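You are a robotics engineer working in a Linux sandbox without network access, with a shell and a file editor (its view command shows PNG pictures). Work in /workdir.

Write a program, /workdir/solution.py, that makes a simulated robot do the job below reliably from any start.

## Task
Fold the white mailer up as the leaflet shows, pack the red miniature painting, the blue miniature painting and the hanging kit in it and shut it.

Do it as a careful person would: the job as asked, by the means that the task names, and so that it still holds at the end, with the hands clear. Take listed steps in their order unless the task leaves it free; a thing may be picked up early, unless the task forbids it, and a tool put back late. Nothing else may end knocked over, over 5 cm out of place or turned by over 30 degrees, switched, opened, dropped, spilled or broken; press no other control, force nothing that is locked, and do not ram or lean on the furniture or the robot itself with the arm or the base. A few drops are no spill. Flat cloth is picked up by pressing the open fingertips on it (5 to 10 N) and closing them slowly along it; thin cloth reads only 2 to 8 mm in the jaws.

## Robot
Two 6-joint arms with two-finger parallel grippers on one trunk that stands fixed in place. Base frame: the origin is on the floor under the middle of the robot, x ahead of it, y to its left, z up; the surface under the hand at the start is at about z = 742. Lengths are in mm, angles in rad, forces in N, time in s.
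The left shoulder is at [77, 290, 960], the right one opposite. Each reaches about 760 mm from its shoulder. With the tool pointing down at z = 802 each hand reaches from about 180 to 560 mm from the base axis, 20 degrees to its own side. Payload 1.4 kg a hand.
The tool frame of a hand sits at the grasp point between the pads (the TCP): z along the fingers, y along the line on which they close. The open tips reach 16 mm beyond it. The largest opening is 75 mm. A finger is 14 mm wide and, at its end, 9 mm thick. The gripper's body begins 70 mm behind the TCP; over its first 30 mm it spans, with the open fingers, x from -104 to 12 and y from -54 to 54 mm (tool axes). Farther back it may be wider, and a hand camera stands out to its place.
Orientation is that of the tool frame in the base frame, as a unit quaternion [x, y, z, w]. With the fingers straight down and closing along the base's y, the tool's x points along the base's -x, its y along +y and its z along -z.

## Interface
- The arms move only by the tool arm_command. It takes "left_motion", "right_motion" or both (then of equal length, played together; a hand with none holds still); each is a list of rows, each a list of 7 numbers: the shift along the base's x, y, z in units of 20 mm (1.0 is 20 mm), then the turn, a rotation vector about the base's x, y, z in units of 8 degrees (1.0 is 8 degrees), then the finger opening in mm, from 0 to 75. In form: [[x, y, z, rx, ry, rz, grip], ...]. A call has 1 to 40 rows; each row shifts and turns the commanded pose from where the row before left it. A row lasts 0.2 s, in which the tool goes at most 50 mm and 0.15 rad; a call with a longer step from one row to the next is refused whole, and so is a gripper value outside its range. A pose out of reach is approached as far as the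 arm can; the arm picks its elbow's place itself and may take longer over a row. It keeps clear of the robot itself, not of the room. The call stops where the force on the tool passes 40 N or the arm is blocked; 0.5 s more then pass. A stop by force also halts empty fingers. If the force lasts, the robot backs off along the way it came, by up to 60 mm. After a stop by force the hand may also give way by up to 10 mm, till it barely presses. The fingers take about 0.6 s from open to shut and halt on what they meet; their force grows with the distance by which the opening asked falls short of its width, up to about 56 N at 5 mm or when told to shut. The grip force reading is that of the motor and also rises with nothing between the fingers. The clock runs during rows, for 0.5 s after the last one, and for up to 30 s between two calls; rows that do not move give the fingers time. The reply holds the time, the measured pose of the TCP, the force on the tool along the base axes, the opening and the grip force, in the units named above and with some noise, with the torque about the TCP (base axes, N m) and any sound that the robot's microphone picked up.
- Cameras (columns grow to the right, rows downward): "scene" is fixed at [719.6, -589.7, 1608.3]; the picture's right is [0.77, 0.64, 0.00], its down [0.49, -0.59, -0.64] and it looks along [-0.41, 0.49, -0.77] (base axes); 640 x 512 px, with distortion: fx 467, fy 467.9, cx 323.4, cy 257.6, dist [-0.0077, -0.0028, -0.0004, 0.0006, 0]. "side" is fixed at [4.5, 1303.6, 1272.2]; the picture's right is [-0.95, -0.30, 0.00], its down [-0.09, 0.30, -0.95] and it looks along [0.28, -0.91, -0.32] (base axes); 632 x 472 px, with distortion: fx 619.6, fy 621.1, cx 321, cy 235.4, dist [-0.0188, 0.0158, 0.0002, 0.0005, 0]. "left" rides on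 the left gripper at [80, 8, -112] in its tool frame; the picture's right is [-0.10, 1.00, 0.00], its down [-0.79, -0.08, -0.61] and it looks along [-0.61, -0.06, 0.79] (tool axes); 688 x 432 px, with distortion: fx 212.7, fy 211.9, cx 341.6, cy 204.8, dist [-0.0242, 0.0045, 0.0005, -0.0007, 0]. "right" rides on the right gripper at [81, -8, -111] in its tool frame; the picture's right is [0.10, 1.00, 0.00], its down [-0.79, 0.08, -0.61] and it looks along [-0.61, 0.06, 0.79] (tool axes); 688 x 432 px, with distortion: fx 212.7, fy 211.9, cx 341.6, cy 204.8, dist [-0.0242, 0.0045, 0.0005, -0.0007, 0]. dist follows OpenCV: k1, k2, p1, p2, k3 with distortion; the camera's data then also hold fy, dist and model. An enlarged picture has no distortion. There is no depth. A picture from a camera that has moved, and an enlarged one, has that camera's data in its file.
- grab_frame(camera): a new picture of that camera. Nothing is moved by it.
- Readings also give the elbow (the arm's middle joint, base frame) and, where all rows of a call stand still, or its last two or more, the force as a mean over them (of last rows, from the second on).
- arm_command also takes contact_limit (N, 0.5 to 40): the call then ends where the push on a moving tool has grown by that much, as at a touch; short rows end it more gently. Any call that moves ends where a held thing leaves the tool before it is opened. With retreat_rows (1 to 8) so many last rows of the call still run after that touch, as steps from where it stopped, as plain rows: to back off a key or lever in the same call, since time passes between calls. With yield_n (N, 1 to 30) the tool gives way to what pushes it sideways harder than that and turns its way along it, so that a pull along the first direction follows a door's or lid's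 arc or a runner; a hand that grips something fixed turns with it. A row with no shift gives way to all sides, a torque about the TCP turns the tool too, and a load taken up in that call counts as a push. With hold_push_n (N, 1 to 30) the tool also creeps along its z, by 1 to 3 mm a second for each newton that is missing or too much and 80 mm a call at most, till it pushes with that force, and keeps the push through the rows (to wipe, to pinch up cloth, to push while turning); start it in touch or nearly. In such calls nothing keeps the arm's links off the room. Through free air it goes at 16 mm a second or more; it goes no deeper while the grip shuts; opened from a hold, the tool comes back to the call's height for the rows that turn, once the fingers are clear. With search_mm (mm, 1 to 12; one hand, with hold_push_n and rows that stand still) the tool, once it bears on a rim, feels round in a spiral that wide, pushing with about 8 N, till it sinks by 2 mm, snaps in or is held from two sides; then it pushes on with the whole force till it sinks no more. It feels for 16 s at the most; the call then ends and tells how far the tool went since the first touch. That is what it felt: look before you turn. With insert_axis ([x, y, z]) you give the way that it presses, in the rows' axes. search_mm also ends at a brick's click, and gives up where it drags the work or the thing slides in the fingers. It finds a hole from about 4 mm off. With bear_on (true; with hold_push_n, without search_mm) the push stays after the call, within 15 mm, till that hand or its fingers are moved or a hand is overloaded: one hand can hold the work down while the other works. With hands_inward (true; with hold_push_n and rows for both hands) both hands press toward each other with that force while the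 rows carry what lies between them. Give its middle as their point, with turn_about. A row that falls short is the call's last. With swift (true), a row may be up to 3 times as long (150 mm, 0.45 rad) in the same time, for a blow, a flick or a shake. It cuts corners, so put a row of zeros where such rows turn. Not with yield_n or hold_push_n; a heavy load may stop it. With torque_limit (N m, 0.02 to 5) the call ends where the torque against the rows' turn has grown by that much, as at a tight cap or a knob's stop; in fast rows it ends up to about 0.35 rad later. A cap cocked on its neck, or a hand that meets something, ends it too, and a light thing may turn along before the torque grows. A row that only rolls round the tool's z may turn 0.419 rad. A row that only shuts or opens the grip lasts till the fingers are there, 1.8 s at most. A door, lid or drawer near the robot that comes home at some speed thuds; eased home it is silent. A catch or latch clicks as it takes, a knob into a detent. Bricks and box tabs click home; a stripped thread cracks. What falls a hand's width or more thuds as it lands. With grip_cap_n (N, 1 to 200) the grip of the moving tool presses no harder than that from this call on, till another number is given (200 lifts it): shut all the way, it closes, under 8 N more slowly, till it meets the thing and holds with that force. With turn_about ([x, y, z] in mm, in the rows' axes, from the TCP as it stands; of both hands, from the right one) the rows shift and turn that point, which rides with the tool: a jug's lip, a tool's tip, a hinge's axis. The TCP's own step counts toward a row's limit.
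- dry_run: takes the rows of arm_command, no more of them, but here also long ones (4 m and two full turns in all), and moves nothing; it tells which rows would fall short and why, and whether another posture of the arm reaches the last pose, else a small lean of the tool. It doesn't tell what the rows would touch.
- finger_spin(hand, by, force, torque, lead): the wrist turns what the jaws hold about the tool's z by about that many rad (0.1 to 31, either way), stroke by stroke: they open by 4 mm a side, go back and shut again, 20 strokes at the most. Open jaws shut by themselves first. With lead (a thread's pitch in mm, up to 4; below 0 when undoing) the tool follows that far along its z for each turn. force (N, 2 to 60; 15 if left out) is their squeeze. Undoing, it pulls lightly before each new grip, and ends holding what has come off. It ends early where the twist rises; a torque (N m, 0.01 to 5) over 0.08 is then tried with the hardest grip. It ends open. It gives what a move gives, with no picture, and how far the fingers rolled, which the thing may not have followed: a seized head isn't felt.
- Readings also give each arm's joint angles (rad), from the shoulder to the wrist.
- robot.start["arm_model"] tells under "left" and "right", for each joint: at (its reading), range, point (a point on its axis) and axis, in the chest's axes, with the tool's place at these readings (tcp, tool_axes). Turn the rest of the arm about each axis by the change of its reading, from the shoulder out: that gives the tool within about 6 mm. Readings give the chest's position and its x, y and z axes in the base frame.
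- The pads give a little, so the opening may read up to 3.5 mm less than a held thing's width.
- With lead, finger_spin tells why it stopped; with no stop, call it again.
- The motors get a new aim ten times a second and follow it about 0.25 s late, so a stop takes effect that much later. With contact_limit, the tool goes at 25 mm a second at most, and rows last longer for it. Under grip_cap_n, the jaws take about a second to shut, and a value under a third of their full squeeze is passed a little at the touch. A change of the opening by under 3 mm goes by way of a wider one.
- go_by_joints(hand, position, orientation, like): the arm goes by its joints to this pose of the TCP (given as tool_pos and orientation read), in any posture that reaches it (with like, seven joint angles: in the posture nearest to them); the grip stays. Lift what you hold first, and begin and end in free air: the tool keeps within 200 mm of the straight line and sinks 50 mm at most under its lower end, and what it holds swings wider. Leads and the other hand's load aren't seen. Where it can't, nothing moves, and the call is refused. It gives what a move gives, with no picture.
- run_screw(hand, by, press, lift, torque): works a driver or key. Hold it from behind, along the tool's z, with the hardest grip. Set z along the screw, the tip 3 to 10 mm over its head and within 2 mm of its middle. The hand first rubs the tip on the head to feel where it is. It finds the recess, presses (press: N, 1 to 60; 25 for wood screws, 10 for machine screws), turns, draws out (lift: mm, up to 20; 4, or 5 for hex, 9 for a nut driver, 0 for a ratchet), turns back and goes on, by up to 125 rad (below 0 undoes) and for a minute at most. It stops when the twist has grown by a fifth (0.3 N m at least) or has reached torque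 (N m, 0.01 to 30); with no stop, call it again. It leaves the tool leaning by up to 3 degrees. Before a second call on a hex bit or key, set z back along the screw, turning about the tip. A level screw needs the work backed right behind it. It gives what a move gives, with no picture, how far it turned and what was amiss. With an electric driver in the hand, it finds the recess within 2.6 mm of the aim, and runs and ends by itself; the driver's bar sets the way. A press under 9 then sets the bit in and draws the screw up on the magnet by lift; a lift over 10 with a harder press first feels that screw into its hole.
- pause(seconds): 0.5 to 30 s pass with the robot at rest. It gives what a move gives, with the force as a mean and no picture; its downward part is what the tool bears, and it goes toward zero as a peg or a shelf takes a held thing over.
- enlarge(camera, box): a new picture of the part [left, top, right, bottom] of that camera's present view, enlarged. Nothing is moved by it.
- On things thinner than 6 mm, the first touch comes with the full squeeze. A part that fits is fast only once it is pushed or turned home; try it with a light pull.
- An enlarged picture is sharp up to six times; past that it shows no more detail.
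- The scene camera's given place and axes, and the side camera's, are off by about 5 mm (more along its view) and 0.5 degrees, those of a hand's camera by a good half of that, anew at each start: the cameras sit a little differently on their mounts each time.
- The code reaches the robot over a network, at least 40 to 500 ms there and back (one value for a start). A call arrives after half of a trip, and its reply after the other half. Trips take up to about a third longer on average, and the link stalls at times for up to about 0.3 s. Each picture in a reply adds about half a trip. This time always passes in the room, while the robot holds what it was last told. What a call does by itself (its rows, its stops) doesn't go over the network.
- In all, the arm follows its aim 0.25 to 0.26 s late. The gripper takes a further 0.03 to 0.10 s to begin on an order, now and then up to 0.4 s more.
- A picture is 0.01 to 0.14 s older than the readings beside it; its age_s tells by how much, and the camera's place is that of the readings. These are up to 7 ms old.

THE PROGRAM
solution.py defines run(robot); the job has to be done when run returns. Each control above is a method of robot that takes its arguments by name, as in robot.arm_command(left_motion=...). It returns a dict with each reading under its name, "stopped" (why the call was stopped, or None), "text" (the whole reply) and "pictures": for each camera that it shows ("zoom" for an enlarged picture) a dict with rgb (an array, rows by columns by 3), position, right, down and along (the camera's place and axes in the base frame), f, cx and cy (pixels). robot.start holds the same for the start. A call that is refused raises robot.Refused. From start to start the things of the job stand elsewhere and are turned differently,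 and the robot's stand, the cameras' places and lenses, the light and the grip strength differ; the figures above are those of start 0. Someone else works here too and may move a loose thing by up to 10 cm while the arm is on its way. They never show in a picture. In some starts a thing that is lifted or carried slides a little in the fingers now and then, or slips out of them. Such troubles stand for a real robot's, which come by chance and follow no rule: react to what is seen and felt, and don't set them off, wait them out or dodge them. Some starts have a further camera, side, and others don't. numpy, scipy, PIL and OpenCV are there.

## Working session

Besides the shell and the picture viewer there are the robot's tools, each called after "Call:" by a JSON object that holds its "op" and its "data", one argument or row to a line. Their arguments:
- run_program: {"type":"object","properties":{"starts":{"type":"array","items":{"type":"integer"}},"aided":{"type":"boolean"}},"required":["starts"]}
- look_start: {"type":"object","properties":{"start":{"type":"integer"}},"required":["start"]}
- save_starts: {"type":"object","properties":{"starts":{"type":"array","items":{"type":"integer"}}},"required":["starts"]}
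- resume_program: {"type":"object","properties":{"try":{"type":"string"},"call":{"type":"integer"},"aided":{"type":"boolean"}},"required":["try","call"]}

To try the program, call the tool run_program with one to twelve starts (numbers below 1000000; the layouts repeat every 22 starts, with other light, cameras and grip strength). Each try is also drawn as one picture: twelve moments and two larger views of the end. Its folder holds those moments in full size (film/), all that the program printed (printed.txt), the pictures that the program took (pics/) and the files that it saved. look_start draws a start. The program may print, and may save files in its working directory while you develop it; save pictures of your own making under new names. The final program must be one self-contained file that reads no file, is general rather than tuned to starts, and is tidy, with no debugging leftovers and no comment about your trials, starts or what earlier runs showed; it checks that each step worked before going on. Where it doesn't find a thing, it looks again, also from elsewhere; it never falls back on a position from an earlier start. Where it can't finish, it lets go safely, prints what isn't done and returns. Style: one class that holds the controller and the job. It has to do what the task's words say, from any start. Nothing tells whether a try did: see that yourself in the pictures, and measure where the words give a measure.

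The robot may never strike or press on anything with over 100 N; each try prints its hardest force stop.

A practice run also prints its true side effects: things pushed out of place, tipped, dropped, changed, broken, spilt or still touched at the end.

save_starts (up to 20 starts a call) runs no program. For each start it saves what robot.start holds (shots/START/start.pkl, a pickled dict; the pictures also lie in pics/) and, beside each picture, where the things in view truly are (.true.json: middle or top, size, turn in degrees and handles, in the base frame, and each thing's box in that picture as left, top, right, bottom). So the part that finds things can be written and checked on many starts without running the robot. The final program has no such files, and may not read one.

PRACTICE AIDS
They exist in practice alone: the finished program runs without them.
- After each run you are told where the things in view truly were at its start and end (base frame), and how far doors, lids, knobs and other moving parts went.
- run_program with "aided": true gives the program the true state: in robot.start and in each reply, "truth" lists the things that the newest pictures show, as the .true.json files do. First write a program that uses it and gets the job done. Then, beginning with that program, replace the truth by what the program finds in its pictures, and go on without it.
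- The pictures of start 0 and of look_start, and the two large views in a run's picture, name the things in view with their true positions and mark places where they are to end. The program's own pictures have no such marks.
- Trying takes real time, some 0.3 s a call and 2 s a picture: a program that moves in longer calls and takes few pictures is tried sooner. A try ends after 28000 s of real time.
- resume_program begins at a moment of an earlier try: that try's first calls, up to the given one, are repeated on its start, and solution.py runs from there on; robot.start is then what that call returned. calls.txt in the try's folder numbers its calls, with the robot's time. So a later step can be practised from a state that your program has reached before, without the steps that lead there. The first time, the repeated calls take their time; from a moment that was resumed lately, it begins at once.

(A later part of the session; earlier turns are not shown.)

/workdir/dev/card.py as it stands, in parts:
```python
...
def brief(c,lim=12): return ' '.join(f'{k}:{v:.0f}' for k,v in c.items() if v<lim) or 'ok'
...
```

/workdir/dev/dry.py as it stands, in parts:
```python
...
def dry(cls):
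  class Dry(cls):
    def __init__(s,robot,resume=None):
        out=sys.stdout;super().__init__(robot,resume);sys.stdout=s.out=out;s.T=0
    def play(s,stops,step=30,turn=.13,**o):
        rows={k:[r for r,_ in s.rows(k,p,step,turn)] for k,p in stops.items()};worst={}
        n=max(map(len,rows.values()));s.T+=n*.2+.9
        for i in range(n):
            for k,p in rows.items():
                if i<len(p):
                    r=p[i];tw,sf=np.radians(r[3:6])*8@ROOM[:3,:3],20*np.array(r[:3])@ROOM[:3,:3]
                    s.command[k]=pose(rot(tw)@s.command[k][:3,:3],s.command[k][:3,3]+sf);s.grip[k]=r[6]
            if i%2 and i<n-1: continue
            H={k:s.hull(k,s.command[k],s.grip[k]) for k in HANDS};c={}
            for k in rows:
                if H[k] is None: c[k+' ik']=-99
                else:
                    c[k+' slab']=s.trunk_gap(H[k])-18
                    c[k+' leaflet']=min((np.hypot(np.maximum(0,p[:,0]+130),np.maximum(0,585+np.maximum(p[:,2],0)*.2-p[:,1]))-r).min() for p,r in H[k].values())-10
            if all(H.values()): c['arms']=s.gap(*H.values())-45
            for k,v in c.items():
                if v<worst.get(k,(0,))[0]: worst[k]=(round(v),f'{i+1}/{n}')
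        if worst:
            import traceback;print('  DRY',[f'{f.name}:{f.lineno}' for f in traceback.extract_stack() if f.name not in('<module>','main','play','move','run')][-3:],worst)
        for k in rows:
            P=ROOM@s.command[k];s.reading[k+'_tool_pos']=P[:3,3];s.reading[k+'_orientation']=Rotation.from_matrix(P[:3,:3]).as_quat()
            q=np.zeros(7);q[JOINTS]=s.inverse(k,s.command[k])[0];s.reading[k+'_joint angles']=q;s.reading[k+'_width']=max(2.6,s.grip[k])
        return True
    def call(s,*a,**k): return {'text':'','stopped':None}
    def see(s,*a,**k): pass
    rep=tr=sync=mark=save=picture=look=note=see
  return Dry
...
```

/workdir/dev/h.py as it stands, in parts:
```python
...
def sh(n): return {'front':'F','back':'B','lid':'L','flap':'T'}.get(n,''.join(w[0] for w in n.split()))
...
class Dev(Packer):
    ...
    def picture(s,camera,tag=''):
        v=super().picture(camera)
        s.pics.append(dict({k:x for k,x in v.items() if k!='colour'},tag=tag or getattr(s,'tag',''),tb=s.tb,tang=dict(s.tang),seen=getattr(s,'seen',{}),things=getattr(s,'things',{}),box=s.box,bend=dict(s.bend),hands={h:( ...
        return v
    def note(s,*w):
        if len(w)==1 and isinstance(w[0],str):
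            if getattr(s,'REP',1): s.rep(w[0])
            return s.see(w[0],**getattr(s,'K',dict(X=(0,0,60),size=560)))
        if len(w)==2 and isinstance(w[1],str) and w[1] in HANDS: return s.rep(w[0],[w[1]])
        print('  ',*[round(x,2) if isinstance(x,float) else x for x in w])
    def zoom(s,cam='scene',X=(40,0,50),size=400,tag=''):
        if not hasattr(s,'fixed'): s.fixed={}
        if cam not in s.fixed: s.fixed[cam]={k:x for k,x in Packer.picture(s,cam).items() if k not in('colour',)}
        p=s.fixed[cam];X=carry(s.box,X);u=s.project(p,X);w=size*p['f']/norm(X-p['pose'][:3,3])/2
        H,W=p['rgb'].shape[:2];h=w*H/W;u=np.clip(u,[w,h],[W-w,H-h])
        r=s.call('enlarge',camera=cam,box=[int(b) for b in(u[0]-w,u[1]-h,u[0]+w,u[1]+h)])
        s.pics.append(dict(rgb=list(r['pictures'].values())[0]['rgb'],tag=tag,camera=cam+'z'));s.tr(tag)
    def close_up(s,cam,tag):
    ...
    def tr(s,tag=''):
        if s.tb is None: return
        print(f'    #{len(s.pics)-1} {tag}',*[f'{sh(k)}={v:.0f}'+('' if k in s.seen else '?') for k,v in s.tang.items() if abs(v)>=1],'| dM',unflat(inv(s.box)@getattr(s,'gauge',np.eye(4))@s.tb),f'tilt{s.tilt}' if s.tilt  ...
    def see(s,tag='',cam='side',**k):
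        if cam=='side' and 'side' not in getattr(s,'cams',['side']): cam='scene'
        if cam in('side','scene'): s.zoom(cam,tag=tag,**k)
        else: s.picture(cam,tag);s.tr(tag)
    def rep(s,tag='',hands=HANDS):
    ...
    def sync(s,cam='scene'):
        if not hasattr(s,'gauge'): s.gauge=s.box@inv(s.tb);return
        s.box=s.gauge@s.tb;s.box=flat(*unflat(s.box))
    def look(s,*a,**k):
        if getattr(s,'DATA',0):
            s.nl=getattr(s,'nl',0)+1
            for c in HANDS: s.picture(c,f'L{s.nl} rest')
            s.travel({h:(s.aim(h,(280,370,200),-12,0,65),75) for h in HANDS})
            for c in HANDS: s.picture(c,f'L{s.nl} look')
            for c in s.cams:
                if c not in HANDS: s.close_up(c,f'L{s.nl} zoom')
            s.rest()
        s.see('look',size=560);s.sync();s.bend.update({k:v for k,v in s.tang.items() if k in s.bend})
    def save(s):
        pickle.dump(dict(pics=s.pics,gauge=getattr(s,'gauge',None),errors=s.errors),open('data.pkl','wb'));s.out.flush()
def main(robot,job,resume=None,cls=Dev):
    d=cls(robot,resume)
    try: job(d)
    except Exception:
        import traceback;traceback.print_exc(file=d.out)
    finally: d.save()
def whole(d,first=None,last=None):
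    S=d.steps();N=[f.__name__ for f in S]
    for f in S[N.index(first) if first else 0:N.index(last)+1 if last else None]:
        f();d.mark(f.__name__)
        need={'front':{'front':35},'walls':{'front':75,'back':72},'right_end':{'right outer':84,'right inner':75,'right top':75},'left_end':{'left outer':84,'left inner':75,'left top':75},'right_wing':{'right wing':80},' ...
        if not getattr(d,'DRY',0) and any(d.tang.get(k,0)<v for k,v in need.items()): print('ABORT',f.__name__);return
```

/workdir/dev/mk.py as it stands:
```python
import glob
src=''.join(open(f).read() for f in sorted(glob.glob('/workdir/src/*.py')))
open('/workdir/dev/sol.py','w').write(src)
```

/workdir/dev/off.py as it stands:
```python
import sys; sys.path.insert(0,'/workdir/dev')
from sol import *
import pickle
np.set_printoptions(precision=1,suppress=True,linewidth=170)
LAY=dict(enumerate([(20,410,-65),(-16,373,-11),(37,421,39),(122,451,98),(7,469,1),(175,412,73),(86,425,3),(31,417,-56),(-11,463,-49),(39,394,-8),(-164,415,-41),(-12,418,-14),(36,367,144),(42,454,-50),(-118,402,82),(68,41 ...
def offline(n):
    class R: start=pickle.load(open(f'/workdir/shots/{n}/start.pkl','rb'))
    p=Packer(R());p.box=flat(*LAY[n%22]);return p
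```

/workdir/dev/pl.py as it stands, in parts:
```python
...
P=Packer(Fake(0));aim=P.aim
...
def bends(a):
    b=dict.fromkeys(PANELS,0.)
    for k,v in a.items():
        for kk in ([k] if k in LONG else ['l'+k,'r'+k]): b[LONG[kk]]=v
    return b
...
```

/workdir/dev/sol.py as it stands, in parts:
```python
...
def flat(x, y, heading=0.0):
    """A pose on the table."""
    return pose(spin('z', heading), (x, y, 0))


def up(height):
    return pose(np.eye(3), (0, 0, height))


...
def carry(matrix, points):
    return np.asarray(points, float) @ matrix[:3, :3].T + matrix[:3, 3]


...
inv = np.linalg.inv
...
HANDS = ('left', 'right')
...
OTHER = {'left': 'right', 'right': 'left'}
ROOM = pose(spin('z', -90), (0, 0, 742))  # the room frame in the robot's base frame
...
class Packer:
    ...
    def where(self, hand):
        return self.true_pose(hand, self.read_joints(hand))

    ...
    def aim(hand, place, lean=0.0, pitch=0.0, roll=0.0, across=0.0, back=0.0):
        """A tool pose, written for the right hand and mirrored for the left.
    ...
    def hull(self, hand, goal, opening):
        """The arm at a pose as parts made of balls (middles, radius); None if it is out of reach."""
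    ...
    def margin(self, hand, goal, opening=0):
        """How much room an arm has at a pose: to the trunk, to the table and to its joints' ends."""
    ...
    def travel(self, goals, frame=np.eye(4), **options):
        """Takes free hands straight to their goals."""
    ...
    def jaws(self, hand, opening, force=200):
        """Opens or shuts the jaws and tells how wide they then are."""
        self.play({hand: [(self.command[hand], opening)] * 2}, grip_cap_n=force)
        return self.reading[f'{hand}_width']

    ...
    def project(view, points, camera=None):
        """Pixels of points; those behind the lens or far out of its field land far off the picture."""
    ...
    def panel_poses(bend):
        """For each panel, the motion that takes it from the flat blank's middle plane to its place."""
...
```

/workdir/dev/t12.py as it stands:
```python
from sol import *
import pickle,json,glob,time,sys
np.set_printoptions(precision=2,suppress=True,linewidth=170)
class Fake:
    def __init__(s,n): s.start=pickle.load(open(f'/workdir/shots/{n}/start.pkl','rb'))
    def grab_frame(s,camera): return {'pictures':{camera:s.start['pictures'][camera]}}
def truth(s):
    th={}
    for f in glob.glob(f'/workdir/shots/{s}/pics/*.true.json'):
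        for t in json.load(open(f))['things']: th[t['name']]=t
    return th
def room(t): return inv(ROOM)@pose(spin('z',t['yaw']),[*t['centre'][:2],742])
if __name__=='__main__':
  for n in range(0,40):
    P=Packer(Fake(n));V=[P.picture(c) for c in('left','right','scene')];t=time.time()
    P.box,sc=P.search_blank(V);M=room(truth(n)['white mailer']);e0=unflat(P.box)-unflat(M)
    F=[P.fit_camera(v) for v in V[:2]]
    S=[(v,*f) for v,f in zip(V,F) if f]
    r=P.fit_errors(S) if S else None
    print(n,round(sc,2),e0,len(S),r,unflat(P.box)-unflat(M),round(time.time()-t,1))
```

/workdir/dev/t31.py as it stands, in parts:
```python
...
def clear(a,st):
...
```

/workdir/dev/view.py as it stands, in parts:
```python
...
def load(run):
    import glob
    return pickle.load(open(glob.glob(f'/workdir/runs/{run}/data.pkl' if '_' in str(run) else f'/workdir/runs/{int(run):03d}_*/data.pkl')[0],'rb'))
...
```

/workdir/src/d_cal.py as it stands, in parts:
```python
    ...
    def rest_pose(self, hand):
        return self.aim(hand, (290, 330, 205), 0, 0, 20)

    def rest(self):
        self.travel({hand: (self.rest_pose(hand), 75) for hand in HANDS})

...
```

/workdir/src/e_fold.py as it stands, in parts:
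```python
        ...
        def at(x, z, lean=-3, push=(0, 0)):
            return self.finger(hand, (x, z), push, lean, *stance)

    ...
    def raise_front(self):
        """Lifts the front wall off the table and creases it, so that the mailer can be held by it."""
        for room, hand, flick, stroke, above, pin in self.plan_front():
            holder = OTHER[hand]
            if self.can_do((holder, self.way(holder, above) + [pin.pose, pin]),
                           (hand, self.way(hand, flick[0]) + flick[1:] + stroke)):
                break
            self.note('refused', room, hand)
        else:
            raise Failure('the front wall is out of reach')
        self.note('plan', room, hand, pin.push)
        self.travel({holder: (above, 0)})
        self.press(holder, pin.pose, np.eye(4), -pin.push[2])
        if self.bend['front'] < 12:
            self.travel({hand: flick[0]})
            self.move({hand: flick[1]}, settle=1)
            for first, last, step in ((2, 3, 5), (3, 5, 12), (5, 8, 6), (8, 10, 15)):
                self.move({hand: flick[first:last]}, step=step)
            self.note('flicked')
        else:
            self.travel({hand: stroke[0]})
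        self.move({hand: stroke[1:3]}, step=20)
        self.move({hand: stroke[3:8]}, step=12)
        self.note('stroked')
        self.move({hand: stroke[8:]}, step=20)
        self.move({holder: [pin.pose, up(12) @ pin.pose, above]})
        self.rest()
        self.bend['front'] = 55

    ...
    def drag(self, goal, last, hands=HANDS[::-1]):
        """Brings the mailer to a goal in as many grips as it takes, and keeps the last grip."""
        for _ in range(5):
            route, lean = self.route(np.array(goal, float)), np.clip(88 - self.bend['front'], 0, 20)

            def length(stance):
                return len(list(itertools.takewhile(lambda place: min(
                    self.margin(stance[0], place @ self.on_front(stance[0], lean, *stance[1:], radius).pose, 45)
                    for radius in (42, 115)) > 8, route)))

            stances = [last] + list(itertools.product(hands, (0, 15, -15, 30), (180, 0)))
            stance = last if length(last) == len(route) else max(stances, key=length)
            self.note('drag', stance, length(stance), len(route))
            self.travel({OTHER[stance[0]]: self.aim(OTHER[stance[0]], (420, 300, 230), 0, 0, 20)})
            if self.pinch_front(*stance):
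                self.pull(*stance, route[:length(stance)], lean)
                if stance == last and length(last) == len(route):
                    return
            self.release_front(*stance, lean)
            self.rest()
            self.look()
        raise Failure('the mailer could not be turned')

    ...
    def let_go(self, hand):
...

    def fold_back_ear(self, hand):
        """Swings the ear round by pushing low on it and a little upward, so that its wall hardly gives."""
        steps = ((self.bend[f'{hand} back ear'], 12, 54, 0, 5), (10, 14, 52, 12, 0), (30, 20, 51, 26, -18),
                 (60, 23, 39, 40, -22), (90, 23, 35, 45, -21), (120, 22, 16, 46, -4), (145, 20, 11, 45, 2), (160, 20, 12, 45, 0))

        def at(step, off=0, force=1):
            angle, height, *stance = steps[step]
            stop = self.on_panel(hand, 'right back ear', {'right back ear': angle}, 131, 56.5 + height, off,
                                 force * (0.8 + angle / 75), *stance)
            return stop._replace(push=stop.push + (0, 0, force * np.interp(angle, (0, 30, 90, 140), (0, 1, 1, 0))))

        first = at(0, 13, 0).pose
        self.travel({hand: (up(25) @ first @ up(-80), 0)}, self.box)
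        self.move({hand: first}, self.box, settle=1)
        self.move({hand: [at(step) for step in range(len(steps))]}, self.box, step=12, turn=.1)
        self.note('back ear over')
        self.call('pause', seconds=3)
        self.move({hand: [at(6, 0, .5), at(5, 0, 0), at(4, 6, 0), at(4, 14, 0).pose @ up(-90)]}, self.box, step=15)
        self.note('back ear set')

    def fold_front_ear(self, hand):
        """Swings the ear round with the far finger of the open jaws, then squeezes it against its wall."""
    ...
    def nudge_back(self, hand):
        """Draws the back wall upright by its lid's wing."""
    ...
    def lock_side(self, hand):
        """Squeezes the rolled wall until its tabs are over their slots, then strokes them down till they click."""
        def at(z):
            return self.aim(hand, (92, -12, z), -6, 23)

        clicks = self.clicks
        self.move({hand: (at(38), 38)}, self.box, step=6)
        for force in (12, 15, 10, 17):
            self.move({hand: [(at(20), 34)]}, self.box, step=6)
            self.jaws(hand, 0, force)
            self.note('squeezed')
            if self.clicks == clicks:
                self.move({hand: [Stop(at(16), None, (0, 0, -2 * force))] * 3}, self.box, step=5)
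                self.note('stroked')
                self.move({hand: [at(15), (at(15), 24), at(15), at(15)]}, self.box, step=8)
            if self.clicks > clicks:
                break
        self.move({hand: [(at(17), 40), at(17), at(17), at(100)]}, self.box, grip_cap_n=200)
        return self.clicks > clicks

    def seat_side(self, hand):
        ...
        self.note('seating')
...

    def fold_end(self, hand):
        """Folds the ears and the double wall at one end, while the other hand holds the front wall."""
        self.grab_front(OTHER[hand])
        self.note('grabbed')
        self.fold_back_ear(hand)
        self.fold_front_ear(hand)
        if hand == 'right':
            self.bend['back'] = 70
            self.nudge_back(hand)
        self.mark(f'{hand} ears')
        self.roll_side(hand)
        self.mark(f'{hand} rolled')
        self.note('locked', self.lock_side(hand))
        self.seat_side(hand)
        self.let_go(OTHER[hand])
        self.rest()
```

View /tmp/v.png

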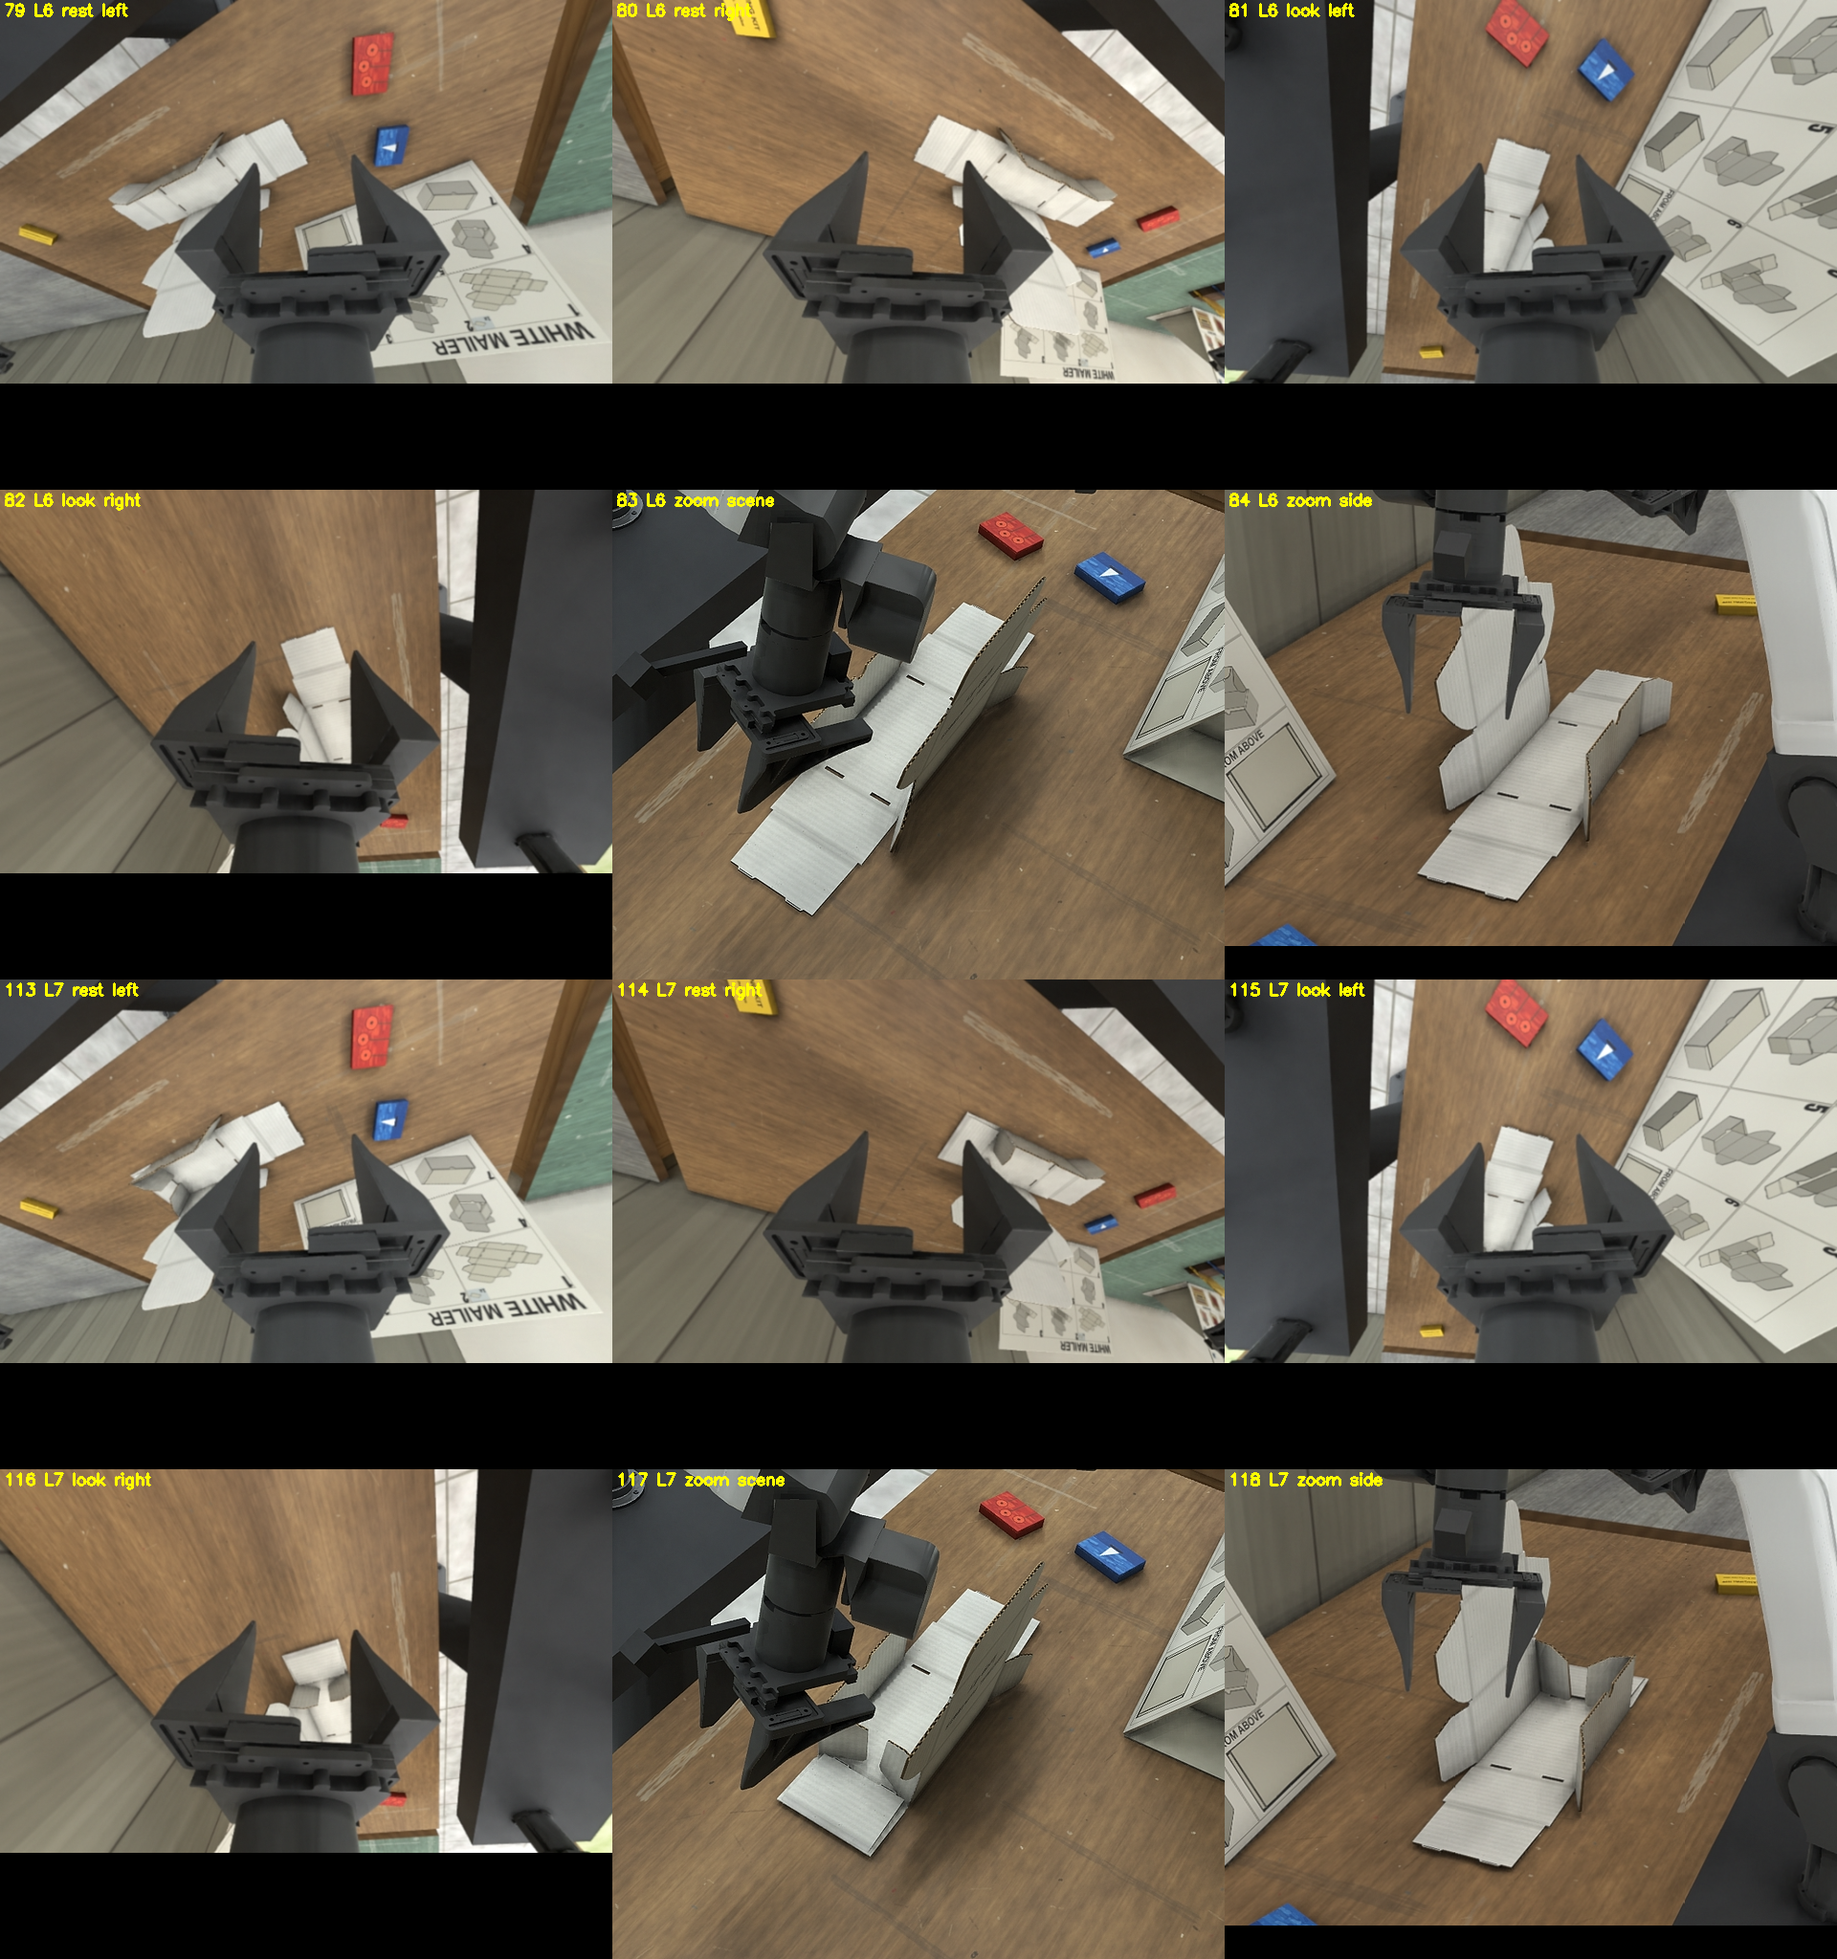

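```bash
cd /workdir/dev; python3 - <<'E'
from off import *
import glob
for n in range(0,40,3):
    s=pickle.load(open(f'/workdir/shots/{n}/start.pkl','rb'))
    print(n,[(c,carry(inv(ROOM),v['position']).round(),round(v['f']),v['rgb'].shape[:2]) for c,v in s['pictures'].items() if c in('scene','side')],[(round(v['f']),v['rgb'].shape[:2]) for c,v in s['pictures'].items() if c=='left'])
from view import load
D=load('084_start22');p=D['pics'][83];print({k:(v if k not in('rgb','things','tang','seen','bend') else '') for k,v in p.items()});print(p['rgb'].shape)
E
```

```text
0 [('scene', array([590., 720., 866.]), 467, (512, 640)), ('side', array([-1304.,     5.,   530.]), 620, (472, 632))] [(213, (432, 688))]
3 [('scene', array([-951.,  221.,  701.]), 666, (512, 640)), ('side', array([-1768.,    62.,   664.]), 620, (472, 632))] [(213, (432, 688))]
6 [('scene', array([-1007.,   177.,   676.]), 650, (512, 640)), ('side', array([-1480.,  -548.,   876.]), 620, (472, 632))] [(213, (432, 688))]
9 [('scene', array([-781.,  153.,  765.]), 542, (512, 640)), ('side', array([969.,  14., 366.]), 620, (472, 632))] [(213, (432, 688))]
12 [('scene', array([-1556.,   143.,  1124.]), 684, (512, 640)), ('side', array([-1055.,   279.,   464.]), 570, (472, 632))] [(213, (432, 688))]
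15 [('scene', array([842., 358., 735.]), 509, (512, 640)), ('side', array([-823.,  124.,  495.]), 620, (472, 632))] [(213, (432, 688))]
18 [('scene', array([-731., -170.,  690.]), 500, (512, 640)), ('side', array([-1626.,  -152.,   742.]), 620, (472, 632))] [(213, (432, 688))]
21 [('scene', array([-759.,  141.,  777.]), 552, (512, 640)), ('side', array([-2001.,  -441.,   786.]), 620, (472, 632))] [(213, (432, 688))]
24 [('scene', array([592., 665., 792.]), 548, (512, 640)), ('side', array([-887.,  101.,  542.]), 582, (472, 632))] [(213, (432, 688))]
27 [('scene', array([-835.,  365.,  774.]), 562, (512, 640)), ('side', array([-1315.,    76.,   432.]), 620, (472, 632))] [(213, (432, 688))]
30 [('scene', array([-869.,  229.,  642.]), 553, (512, 640)), ('side', array([-1654.,   -59.,   548.]), 620, (472, 632))] [(213, (432, 688))]
33 [('scene', array([-638.,  718.,  950.]), 421, (512, 640)), ('side', array([-1634.,   -73.,   809.]), 620, (472, 632))] [(213, (432, 688))]
36 [('scene', array([-948.,   79.,  751.]), 524, (512, 640)), ('side', array([-1084.,   640.,   350.]), 595, (472, 632))] [(213, (432, 688))]
39 [('scene', array([525., 655., 929.]), 498, (512, 640)), ('side', array([886., 194., 320.]), 620, (472, 632))] [(213, (432, 688))]
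{'position': array([ 711.4, -620. , 1583.9]), 'right': array([0.8, 0.6, 0. ]), 'down': array([ 0.4, -0.6, -0.7]), 'along': array([-0.4,  0.5, -0.7]), 'f': 986.7, 'cx': 159.7, 'cy': 176.5, 'age_s': 0.032, 'rgb': '', 'camera': 'scene', 'pose': array([[ -0.6,   0.6,  -0.5, 620. ],
       [  0.8,   0.4,  -0.4, 711.4],
       [  0. ,  -0.7,  -0.7, 841.9],
       [  0. ,   0. ,   0. ,   1. ]]), 'tag': 'L6 zoom', 'tb': array([[  1.,  -0.,   0.,  -7.],
       [  0.,   1.,   0., 399.],
       [  0.,   0.,   1.,   0.],
       [  0.,   0.,   0.,   1.]]), 'tang': '', 'seen': '', 'things': '', 'box': array([[  1.,   0.,   0.,   0.],
       [  0.,   1.,   0., 388.],
       [  0.,   0.,   1.,   0.],
       [  0.,   0.,   0.,   1.]]), 'bend': ''}
(512, 640, 3)
```

```bash
cd /workdir/dev; cat > t32.py <<'E'
from pl import *
from view import load
D=load('084_start22');V=[p for p in D['pics'] if p['camera']=='right' and 'mount' in p and p['hands']['right'][1]>70]
dark=np.mean([p['rgb'].max(2)<95 for p in V],0)>.85
free=cv2.dilate(dark.astype(np.uint8),np.ones((15,15)))==0
v0=V[0];mount=v0['mount']
states=[(flat(0,388),{'F':85,'B':84,'fe':-20,'be':-20}),(flat(0,388),{'F':88,'B':84,'fe':95,'be':95}),(flat(0,350),{'F':88,'B':84,'fe':90,'be':90,'o':90,'t':90,'i':90,'w':95,'T':52})]
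PTS=[];CARDS=[]
for M,a in states:
    F=P.panel_poses(bends(a));PTS.append(np.concatenate([carry(M@F[k],P.rim(k,15)[0]) for k in PANELS]))
PTS=np.concatenate(PTS);W=np.where(PTS[:,0]>-60,1,.4)
def score(st,detail=False):
    G=aim('right',st[:3],*st[3:]);C=G@mount
    u=P.project(v0,PTS,C);ok=((u>8)&(u<(680,424))).all(1);ui=np.clip(u.astype(int),0,(687,431));ok&=free[ui[:,1],ui[:,0]]
    s=(W*ok*300/norm(PTS-C[:3,3],axis=1)**1).sum()/W.sum()*.3+(W*ok).sum()/W.sum()
    H=P.hull('right',G,75)
    if H is None: return -1
    m=P.margin('right',G,75);g=min(cdist(p,PTS).min()-r for p,r in H.values());x=min(p[:,0].min()-r for p,r in H.values())
    s-=max(0,20-m)*.02+max(0,GAP-g)*.02+max(0,60-x)*.02
    return (s,ok.mean(),m,g,x,C[:3,3]) if detail else s
rng=np.random.default_rng(int(sys.argv[1]));GAP=float(sys.argv[2])
for trial in range(4):
    best=np.array([rng.uniform(150,300),rng.uniform(250,380),rng.uniform(180,300),rng.uniform(10,50),rng.uniform(0,40),rng.uniform(-20,80)]);b=score(best)
    for i in range(1500):
        c=best+rng.normal(size=6)*(20,20,20,6,6,10)*rng.choice([.3,1]);s=score(c)
        if s>b: best,b=c,s
    print(best.round(),score(best,True),flush=True)
E
export OMP_NUM_THREADS=1 OPENBLAS_NUM_THREADS=1; python3 t32.py 1 55 > /tmp/a.txt & python3 t32.py 2 100 > /tmp/b.txt; wait; cat /tmp/a.txt /tmp/b.txt | sed 's/np.float64//g'
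```

```text
[171. 423. 185.  59.  -4. -21.] ((1.2700523560824664), (0.9956024626209323), (35.58062778898105), (60.67510436594044), (147.62759304221308), array([274.2, 353.9, 270. ]))
[251. 386.  85.  41.  -3. -10.] ((1.266501221784947), (0.9982409850483729), (79.36560022518599), (68.25845889520633), (216.5953649817463), array([333.9, 313.3, 187.1]))
[104. 253. 178.  34.  40.  28.] ((1.2316302870412124), (0.9700967458223395), (26.63682971503667), (107.05633450800477), (62.26304484911587), array([172.1, 121.1, 197.2]))
[243. 443.  96.  34.  -9.   8.] ((1.2709535428318128), (0.9991204925241864), (30.2353880613532), (61.56066762090075), (205.05048284241877), array([336.8, 384.7, 197.8]))
[158. 293. 162.  46.  26.  44.] ((1.223297162759641), (0.969217238346526), (23.757533413804715), (102.77828723116752), (123.54177046361092), array([266.8, 191. , 181. ]))
[220. 371. 194.  18.   8.  -6.] ((1.2386019757291142), (0.9894459102902374), (77.59818477869746), (101.4928873738175), (175.78311188372365), array([256.4, 274. , 301.8]))
[215. 392. 208.  43.   2. -10.] ((1.2370510524886633), (0.9964819700967458), (46.15358052886393), (106.66561886366121), (181.14534694264754), array([295.4, 307.2, 302.5]))
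[111. 271. 197.  32.  31.  26.] ((1.2215708496386237), (0.9648197009674582), (68.47130149377617), (103.44638168857766), (70.11654380335926), array([186.1, 146.7, 237.2]))
```

```bash
cd /workdir; python3 - <<'E'
import re
def sub(f,a,b,n=1):
    s=open(f).read();assert s.count(a)>=1,(f,a);open(f,'w').write(s.replace(a,b) if n==0 else s.replace(a,b,n))
sub('src/e_fold.py','''        """Swings the ear round by pushing low on it and a little upward, so that its wall hardly gives."""
        steps = ((self.bend[f'{hand} back ear'], 12, 54, 0, 5), (10, 14, 52, 12, 0), (30, 20, 51, 26, -18),
                 (60, 23, 39, 40, -22), (90, 23, 35, 45, -21), (120, 22, 16, 46, -4), (145, 20, 11, 45, 2), (160, 20, 12, 45, 0))
''','''        """Swings the ear round. The hand leans well out till its finger plates are ahead of the lid's wing."""
        steps = ((self.bend[f'{hand} back ear'], 14, 54, -6, 6), (10, 15, 55, 4, 0), (35, 17, 53, 18, -9),
                 (60, 19, 50, 29, -14), (85, 24, 52, 38, -15), (110, 31, 52, 46, -12), (128, 35, 48, 49, -4),
                 (145, 30, 30, 47, 3), (162, 20, 14, 45, 2))
''')
sub('src/e_fold.py','''[at(6, 0, .5), at(5, 0, 0), at(4, 6, 0), at(4, 14, 0).pose @ up(-90)]''','''[at(7, 0, .5), at(6, 0, 0), at(5, 2, 0), at(4, 8, 0), at(4, 14, 0).pose @ up(-90)]''')
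sub('src/d_cal.py','self.aim(hand, (290, 330, 205), 0, 0, 20)','self.aim(hand, (265, 365, 200), 25, 5, -5)')
sub('src/d_cal.py','''    def rest(self):
        self.travel({hand: (self.rest_pose(hand), 75) for hand in HANDS})''','''    def rest(self, hands=HANDS):
        self.travel({hand: (self.rest_pose(hand), 75) for hand in hands})''')
sub('src/e_fold.py','''        self.fold_back_ear(hand)
        self.fold_front_ear(hand)
        if hand == 'right':
            self.bend['back'] = 70
            self.nudge_back(hand)
''','''        self.fold_back_ear(hand)
        self.look([hand])
        self.fold_front_ear(hand)
        self.look([hand])
        for _ in range(3):
            if self.bend['back'] < 81:
                self.nudge_back(hand)
                self.look([hand])
''')
sub('src/e_fold.py','''            self.jaws(hand, 0, force)
            self.note('squeezed')
''','''            width = self.jaws(hand, 0, force)
            self.note('squeezed')
            if width < 3:
                break
''')
sub('src/e_fold.py','''        self.seat_side(hand)
        self.let_go(OTHER[hand])
        self.rest()''','''        self.seat_side(hand)
        self.let_go(OTHER[hand])''')
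sub('src/e_fold.py','''            self.rest()
            self.look()''','''            self.look()''')
s=open('src/g_job.py').read();s=s.replace("            self.rest()\n            self.look()","            self.look()");open('src/g_job.py','w').write(s)
s=open('dev/h.py').read()
i=s.index("    def look(s,*a,**k):");j=s.index("    def save(s):")
s=s[:i]+'''    def look(s,hands=HANDS):
        s.rest(hands);s.nl=getattr(s,'nl',0)+1
        if getattr(s,'DATA',0):
            for c in HANDS: s.picture(c,f'L{s.nl} '+('look' if c in hands else 'hold'))
            s.close_up('scene',f'L{s.nl} zoom');s.tr('look')
        else: s.see('look',size=560)
        s.sync();s.bend.update({k:v for k,v in s.tang.items() if k in s.bend})
'''+s[j:]
s=s.replace('''        if cam in('side','scene'): s.zoom(cam,tag=tag,**k)
''','''        if getattr(s,'BLIND',0) and tag!='look': return s.tr(tag)
        old=dict(s.tang)
        if cam in('side','scene'):
            s.zoom(cam,tag=tag,**k);ch={sh(k):(old[k],v) for k,v in s.tang.items() if abs(v-old.get(k,v))>4}
            if ch: print('STALE',ch)
''')
open('dev/h.py','w').write(s)
E
cat > solution.py <<'E'
import sys; sys.path.insert(0,'/workdir/dev')
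from h import *
def run(robot): main(robot,job,('084_start24','standard'))
def job(d):
    d.DATA=1;d.K=dict(X=(0,0,50),size=480)
    whole(d,'right_end')
E
cd dev; python3 mk.py; python3 dry.py; cat > t33.py <<'E'
import sys;sys.argv=['','87']
exec(open('t31.py').read().split('def seg')[0])
S=np.array(((-20, 14, 54, -6, 6), (10, 15, 55, 4, 0), (35, 17, 53, 18, -9),(60, 19, 50, 29, -14), (85, 24, 52, 38, -15), (110, 31, 52, 46, -12), (128, 35, 48, 49, -4),(145, 30, 30, 47, 3), (162, 20, 14, 45, 2)),float)
for a,b in zip(S,S[1:]):
    for s in (0,.5):
        x=a+s*(b-a);print(x,brief(clear(x[0],x[1:]),20))
print(brief(clear(S[-1,0],S[-1,1:]),20))
E
python3 t33.py
```

```text
  DRY ['fold_end:1036', 'grab_front:916', 'travel:385'] {'arms': (-23, '7/12')}
  DRY ['fold_end:1038', 'fold_back_ear:939', 'travel:385'] {'left leaflet': (-20, '12/12')}
  DRY ['left_end:1296', 'fold_end:1038', 'fold_back_ear:940'] {'left leaflet': (-25, '4/4')}
  DRY ['left_end:1296', 'fold_end:1038', 'fold_back_ear:940'] {'left leaflet': (-27, '1/1')}
  DRY ['left_end:1296', 'fold_end:1038', 'fold_back_ear:941'] {'left leaflet': (-19, '1/26')}
[-20.  14.  54.  -6.   6.] lead:7
[-5.  14.5 54.5 -1.   3. ] lead:20
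[10. 15. 55.  4.  0.] ok
[22.5 16.  54.  11.  -4.5] ok
[35. 17. 53. 18. -9.] ok
[ 47.5  18.   51.5  23.5 -11.5] ok
[ 60.  19.  50.  29. -14.] ok
[ 72.5  21.5  51.   33.5 -14.5] ok
[ 85.  24.  52.  38. -15.] ok
[ 97.5  27.5  52.   42.  -13.5] ok
[110.  31.  52.  46. -12.] lim:19 rfe:15
[119.   33.   50.   47.5  -8. ] rw93:17 rfe:12
[128.  35.  48.  49.  -4.] rw89:15 rfe:10
[136.5  32.5  39.   48.   -0.5] rw86:18 F:15 rfe:12
[145.  30.  30.  47.   3.] F:15 rfe:14
[153.5  25.   22.   46.    2.5] F:14 rfe:16
F:18 rfe:19Traceback (most recent call last):
  File "/workdir/dev/dry.py", line 46, in <module>
    solution.main=main;solution.run(R())
                       ~~~~~~~~~~~~^^^^^
  File "/workdir/solution.py", line 3, in run
    def run(robot): main(robot,job,('084_start24','standard'))
                    ~~~~^^^^^^^^^^^^^^^^^^^^^^^^^^^^^^^^^^^^^^
  File "/workdir/dev/dry.py", line 44, in main
    job(d);print('dry ok, seconds',round(d.T))
    ~~~^^^
  File "/workdir/solution.py", line 6, in job
    whole(d,'right_end')
    ~~~~~^^^^^^^^^^^^^^^
  File "/workdir/dev/h.py", line 104, in whole
    f();d.mark(f.__name__)
    ~^^
  File "/workdir/dev/sol.py", line 1300, in packed
    self.seek(GOODS)
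    ~~~~~~~~~^^^^^^^
  File "/workdir/dev/sol.py", line 1073, in seek
    fits = [fit for fit in (self.spot(view, name) for view in views) if fit and fit[1] < 6]
                           ^^^^^^^^^^^^^^^^^^^^^^^^^^^^^^^^^^^^^^^^^
  File "/workdir/dev/sol.py", line 1073, in <genexpr>
    fits = [fit for fit in (self.spot(view, name) for view in views) if fit and fit[1] < 6]
                            ~~~~~~~~~^^^^^^^^^^^^
  File "/workdir/dev/sol.py", line 598, in spot
    hue, saturation, value = np.moveaxis(cv2.cvtColor(view['rgb'], cv2.COLOR_RGB2HSV_FULL).astype(float), -1, 0)
                                                      ~~~~^^^^^^^
TypeError: 'NoneType' object is not subscriptable
```

```bash
cd /workdir; sed -i "s/back ear'\], 14, 54, -6, 6), (10, 15, 55, 4, 0)/back ear'], 14, 54, 0, 3), (10, 15, 55, 6, 0)/" src/e_fold.py; cd dev; python3 mk.py; sed -i 's/    rep=tr=sync=mark=save=picture=look=note=see/    rep=tr=sync=mark=save=picture=note=see\n    def look(s,hands=HANDS): s.rest(hands)/' dry.py; python3 dry.py 2>&1 | grep DRY; cd ..; cat > solution.py <<'E'
import sys; sys.path.insert(0,'/workdir/dev')
from h import *
def run(robot): main(robot,job)
def job(d):
    d.DATA=1;d.K=dict(X=(0,0,50),size=480)
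    whole(d)
E
```

```text
  DRY ['left_end:1296', 'fold_end:1038', 'fold_back_ear:940'] {'left leaflet': (-11, '4/4')}
  DRY ['left_end:1296', 'fold_end:1038', 'fold_back_ear:940'] {'left leaflet': (-13, '1/1')}
  DRY ['left_end:1296', 'fold_end:1038', 'fold_back_ear:941'] {'left leaflet': (-6, '1/26')}
```

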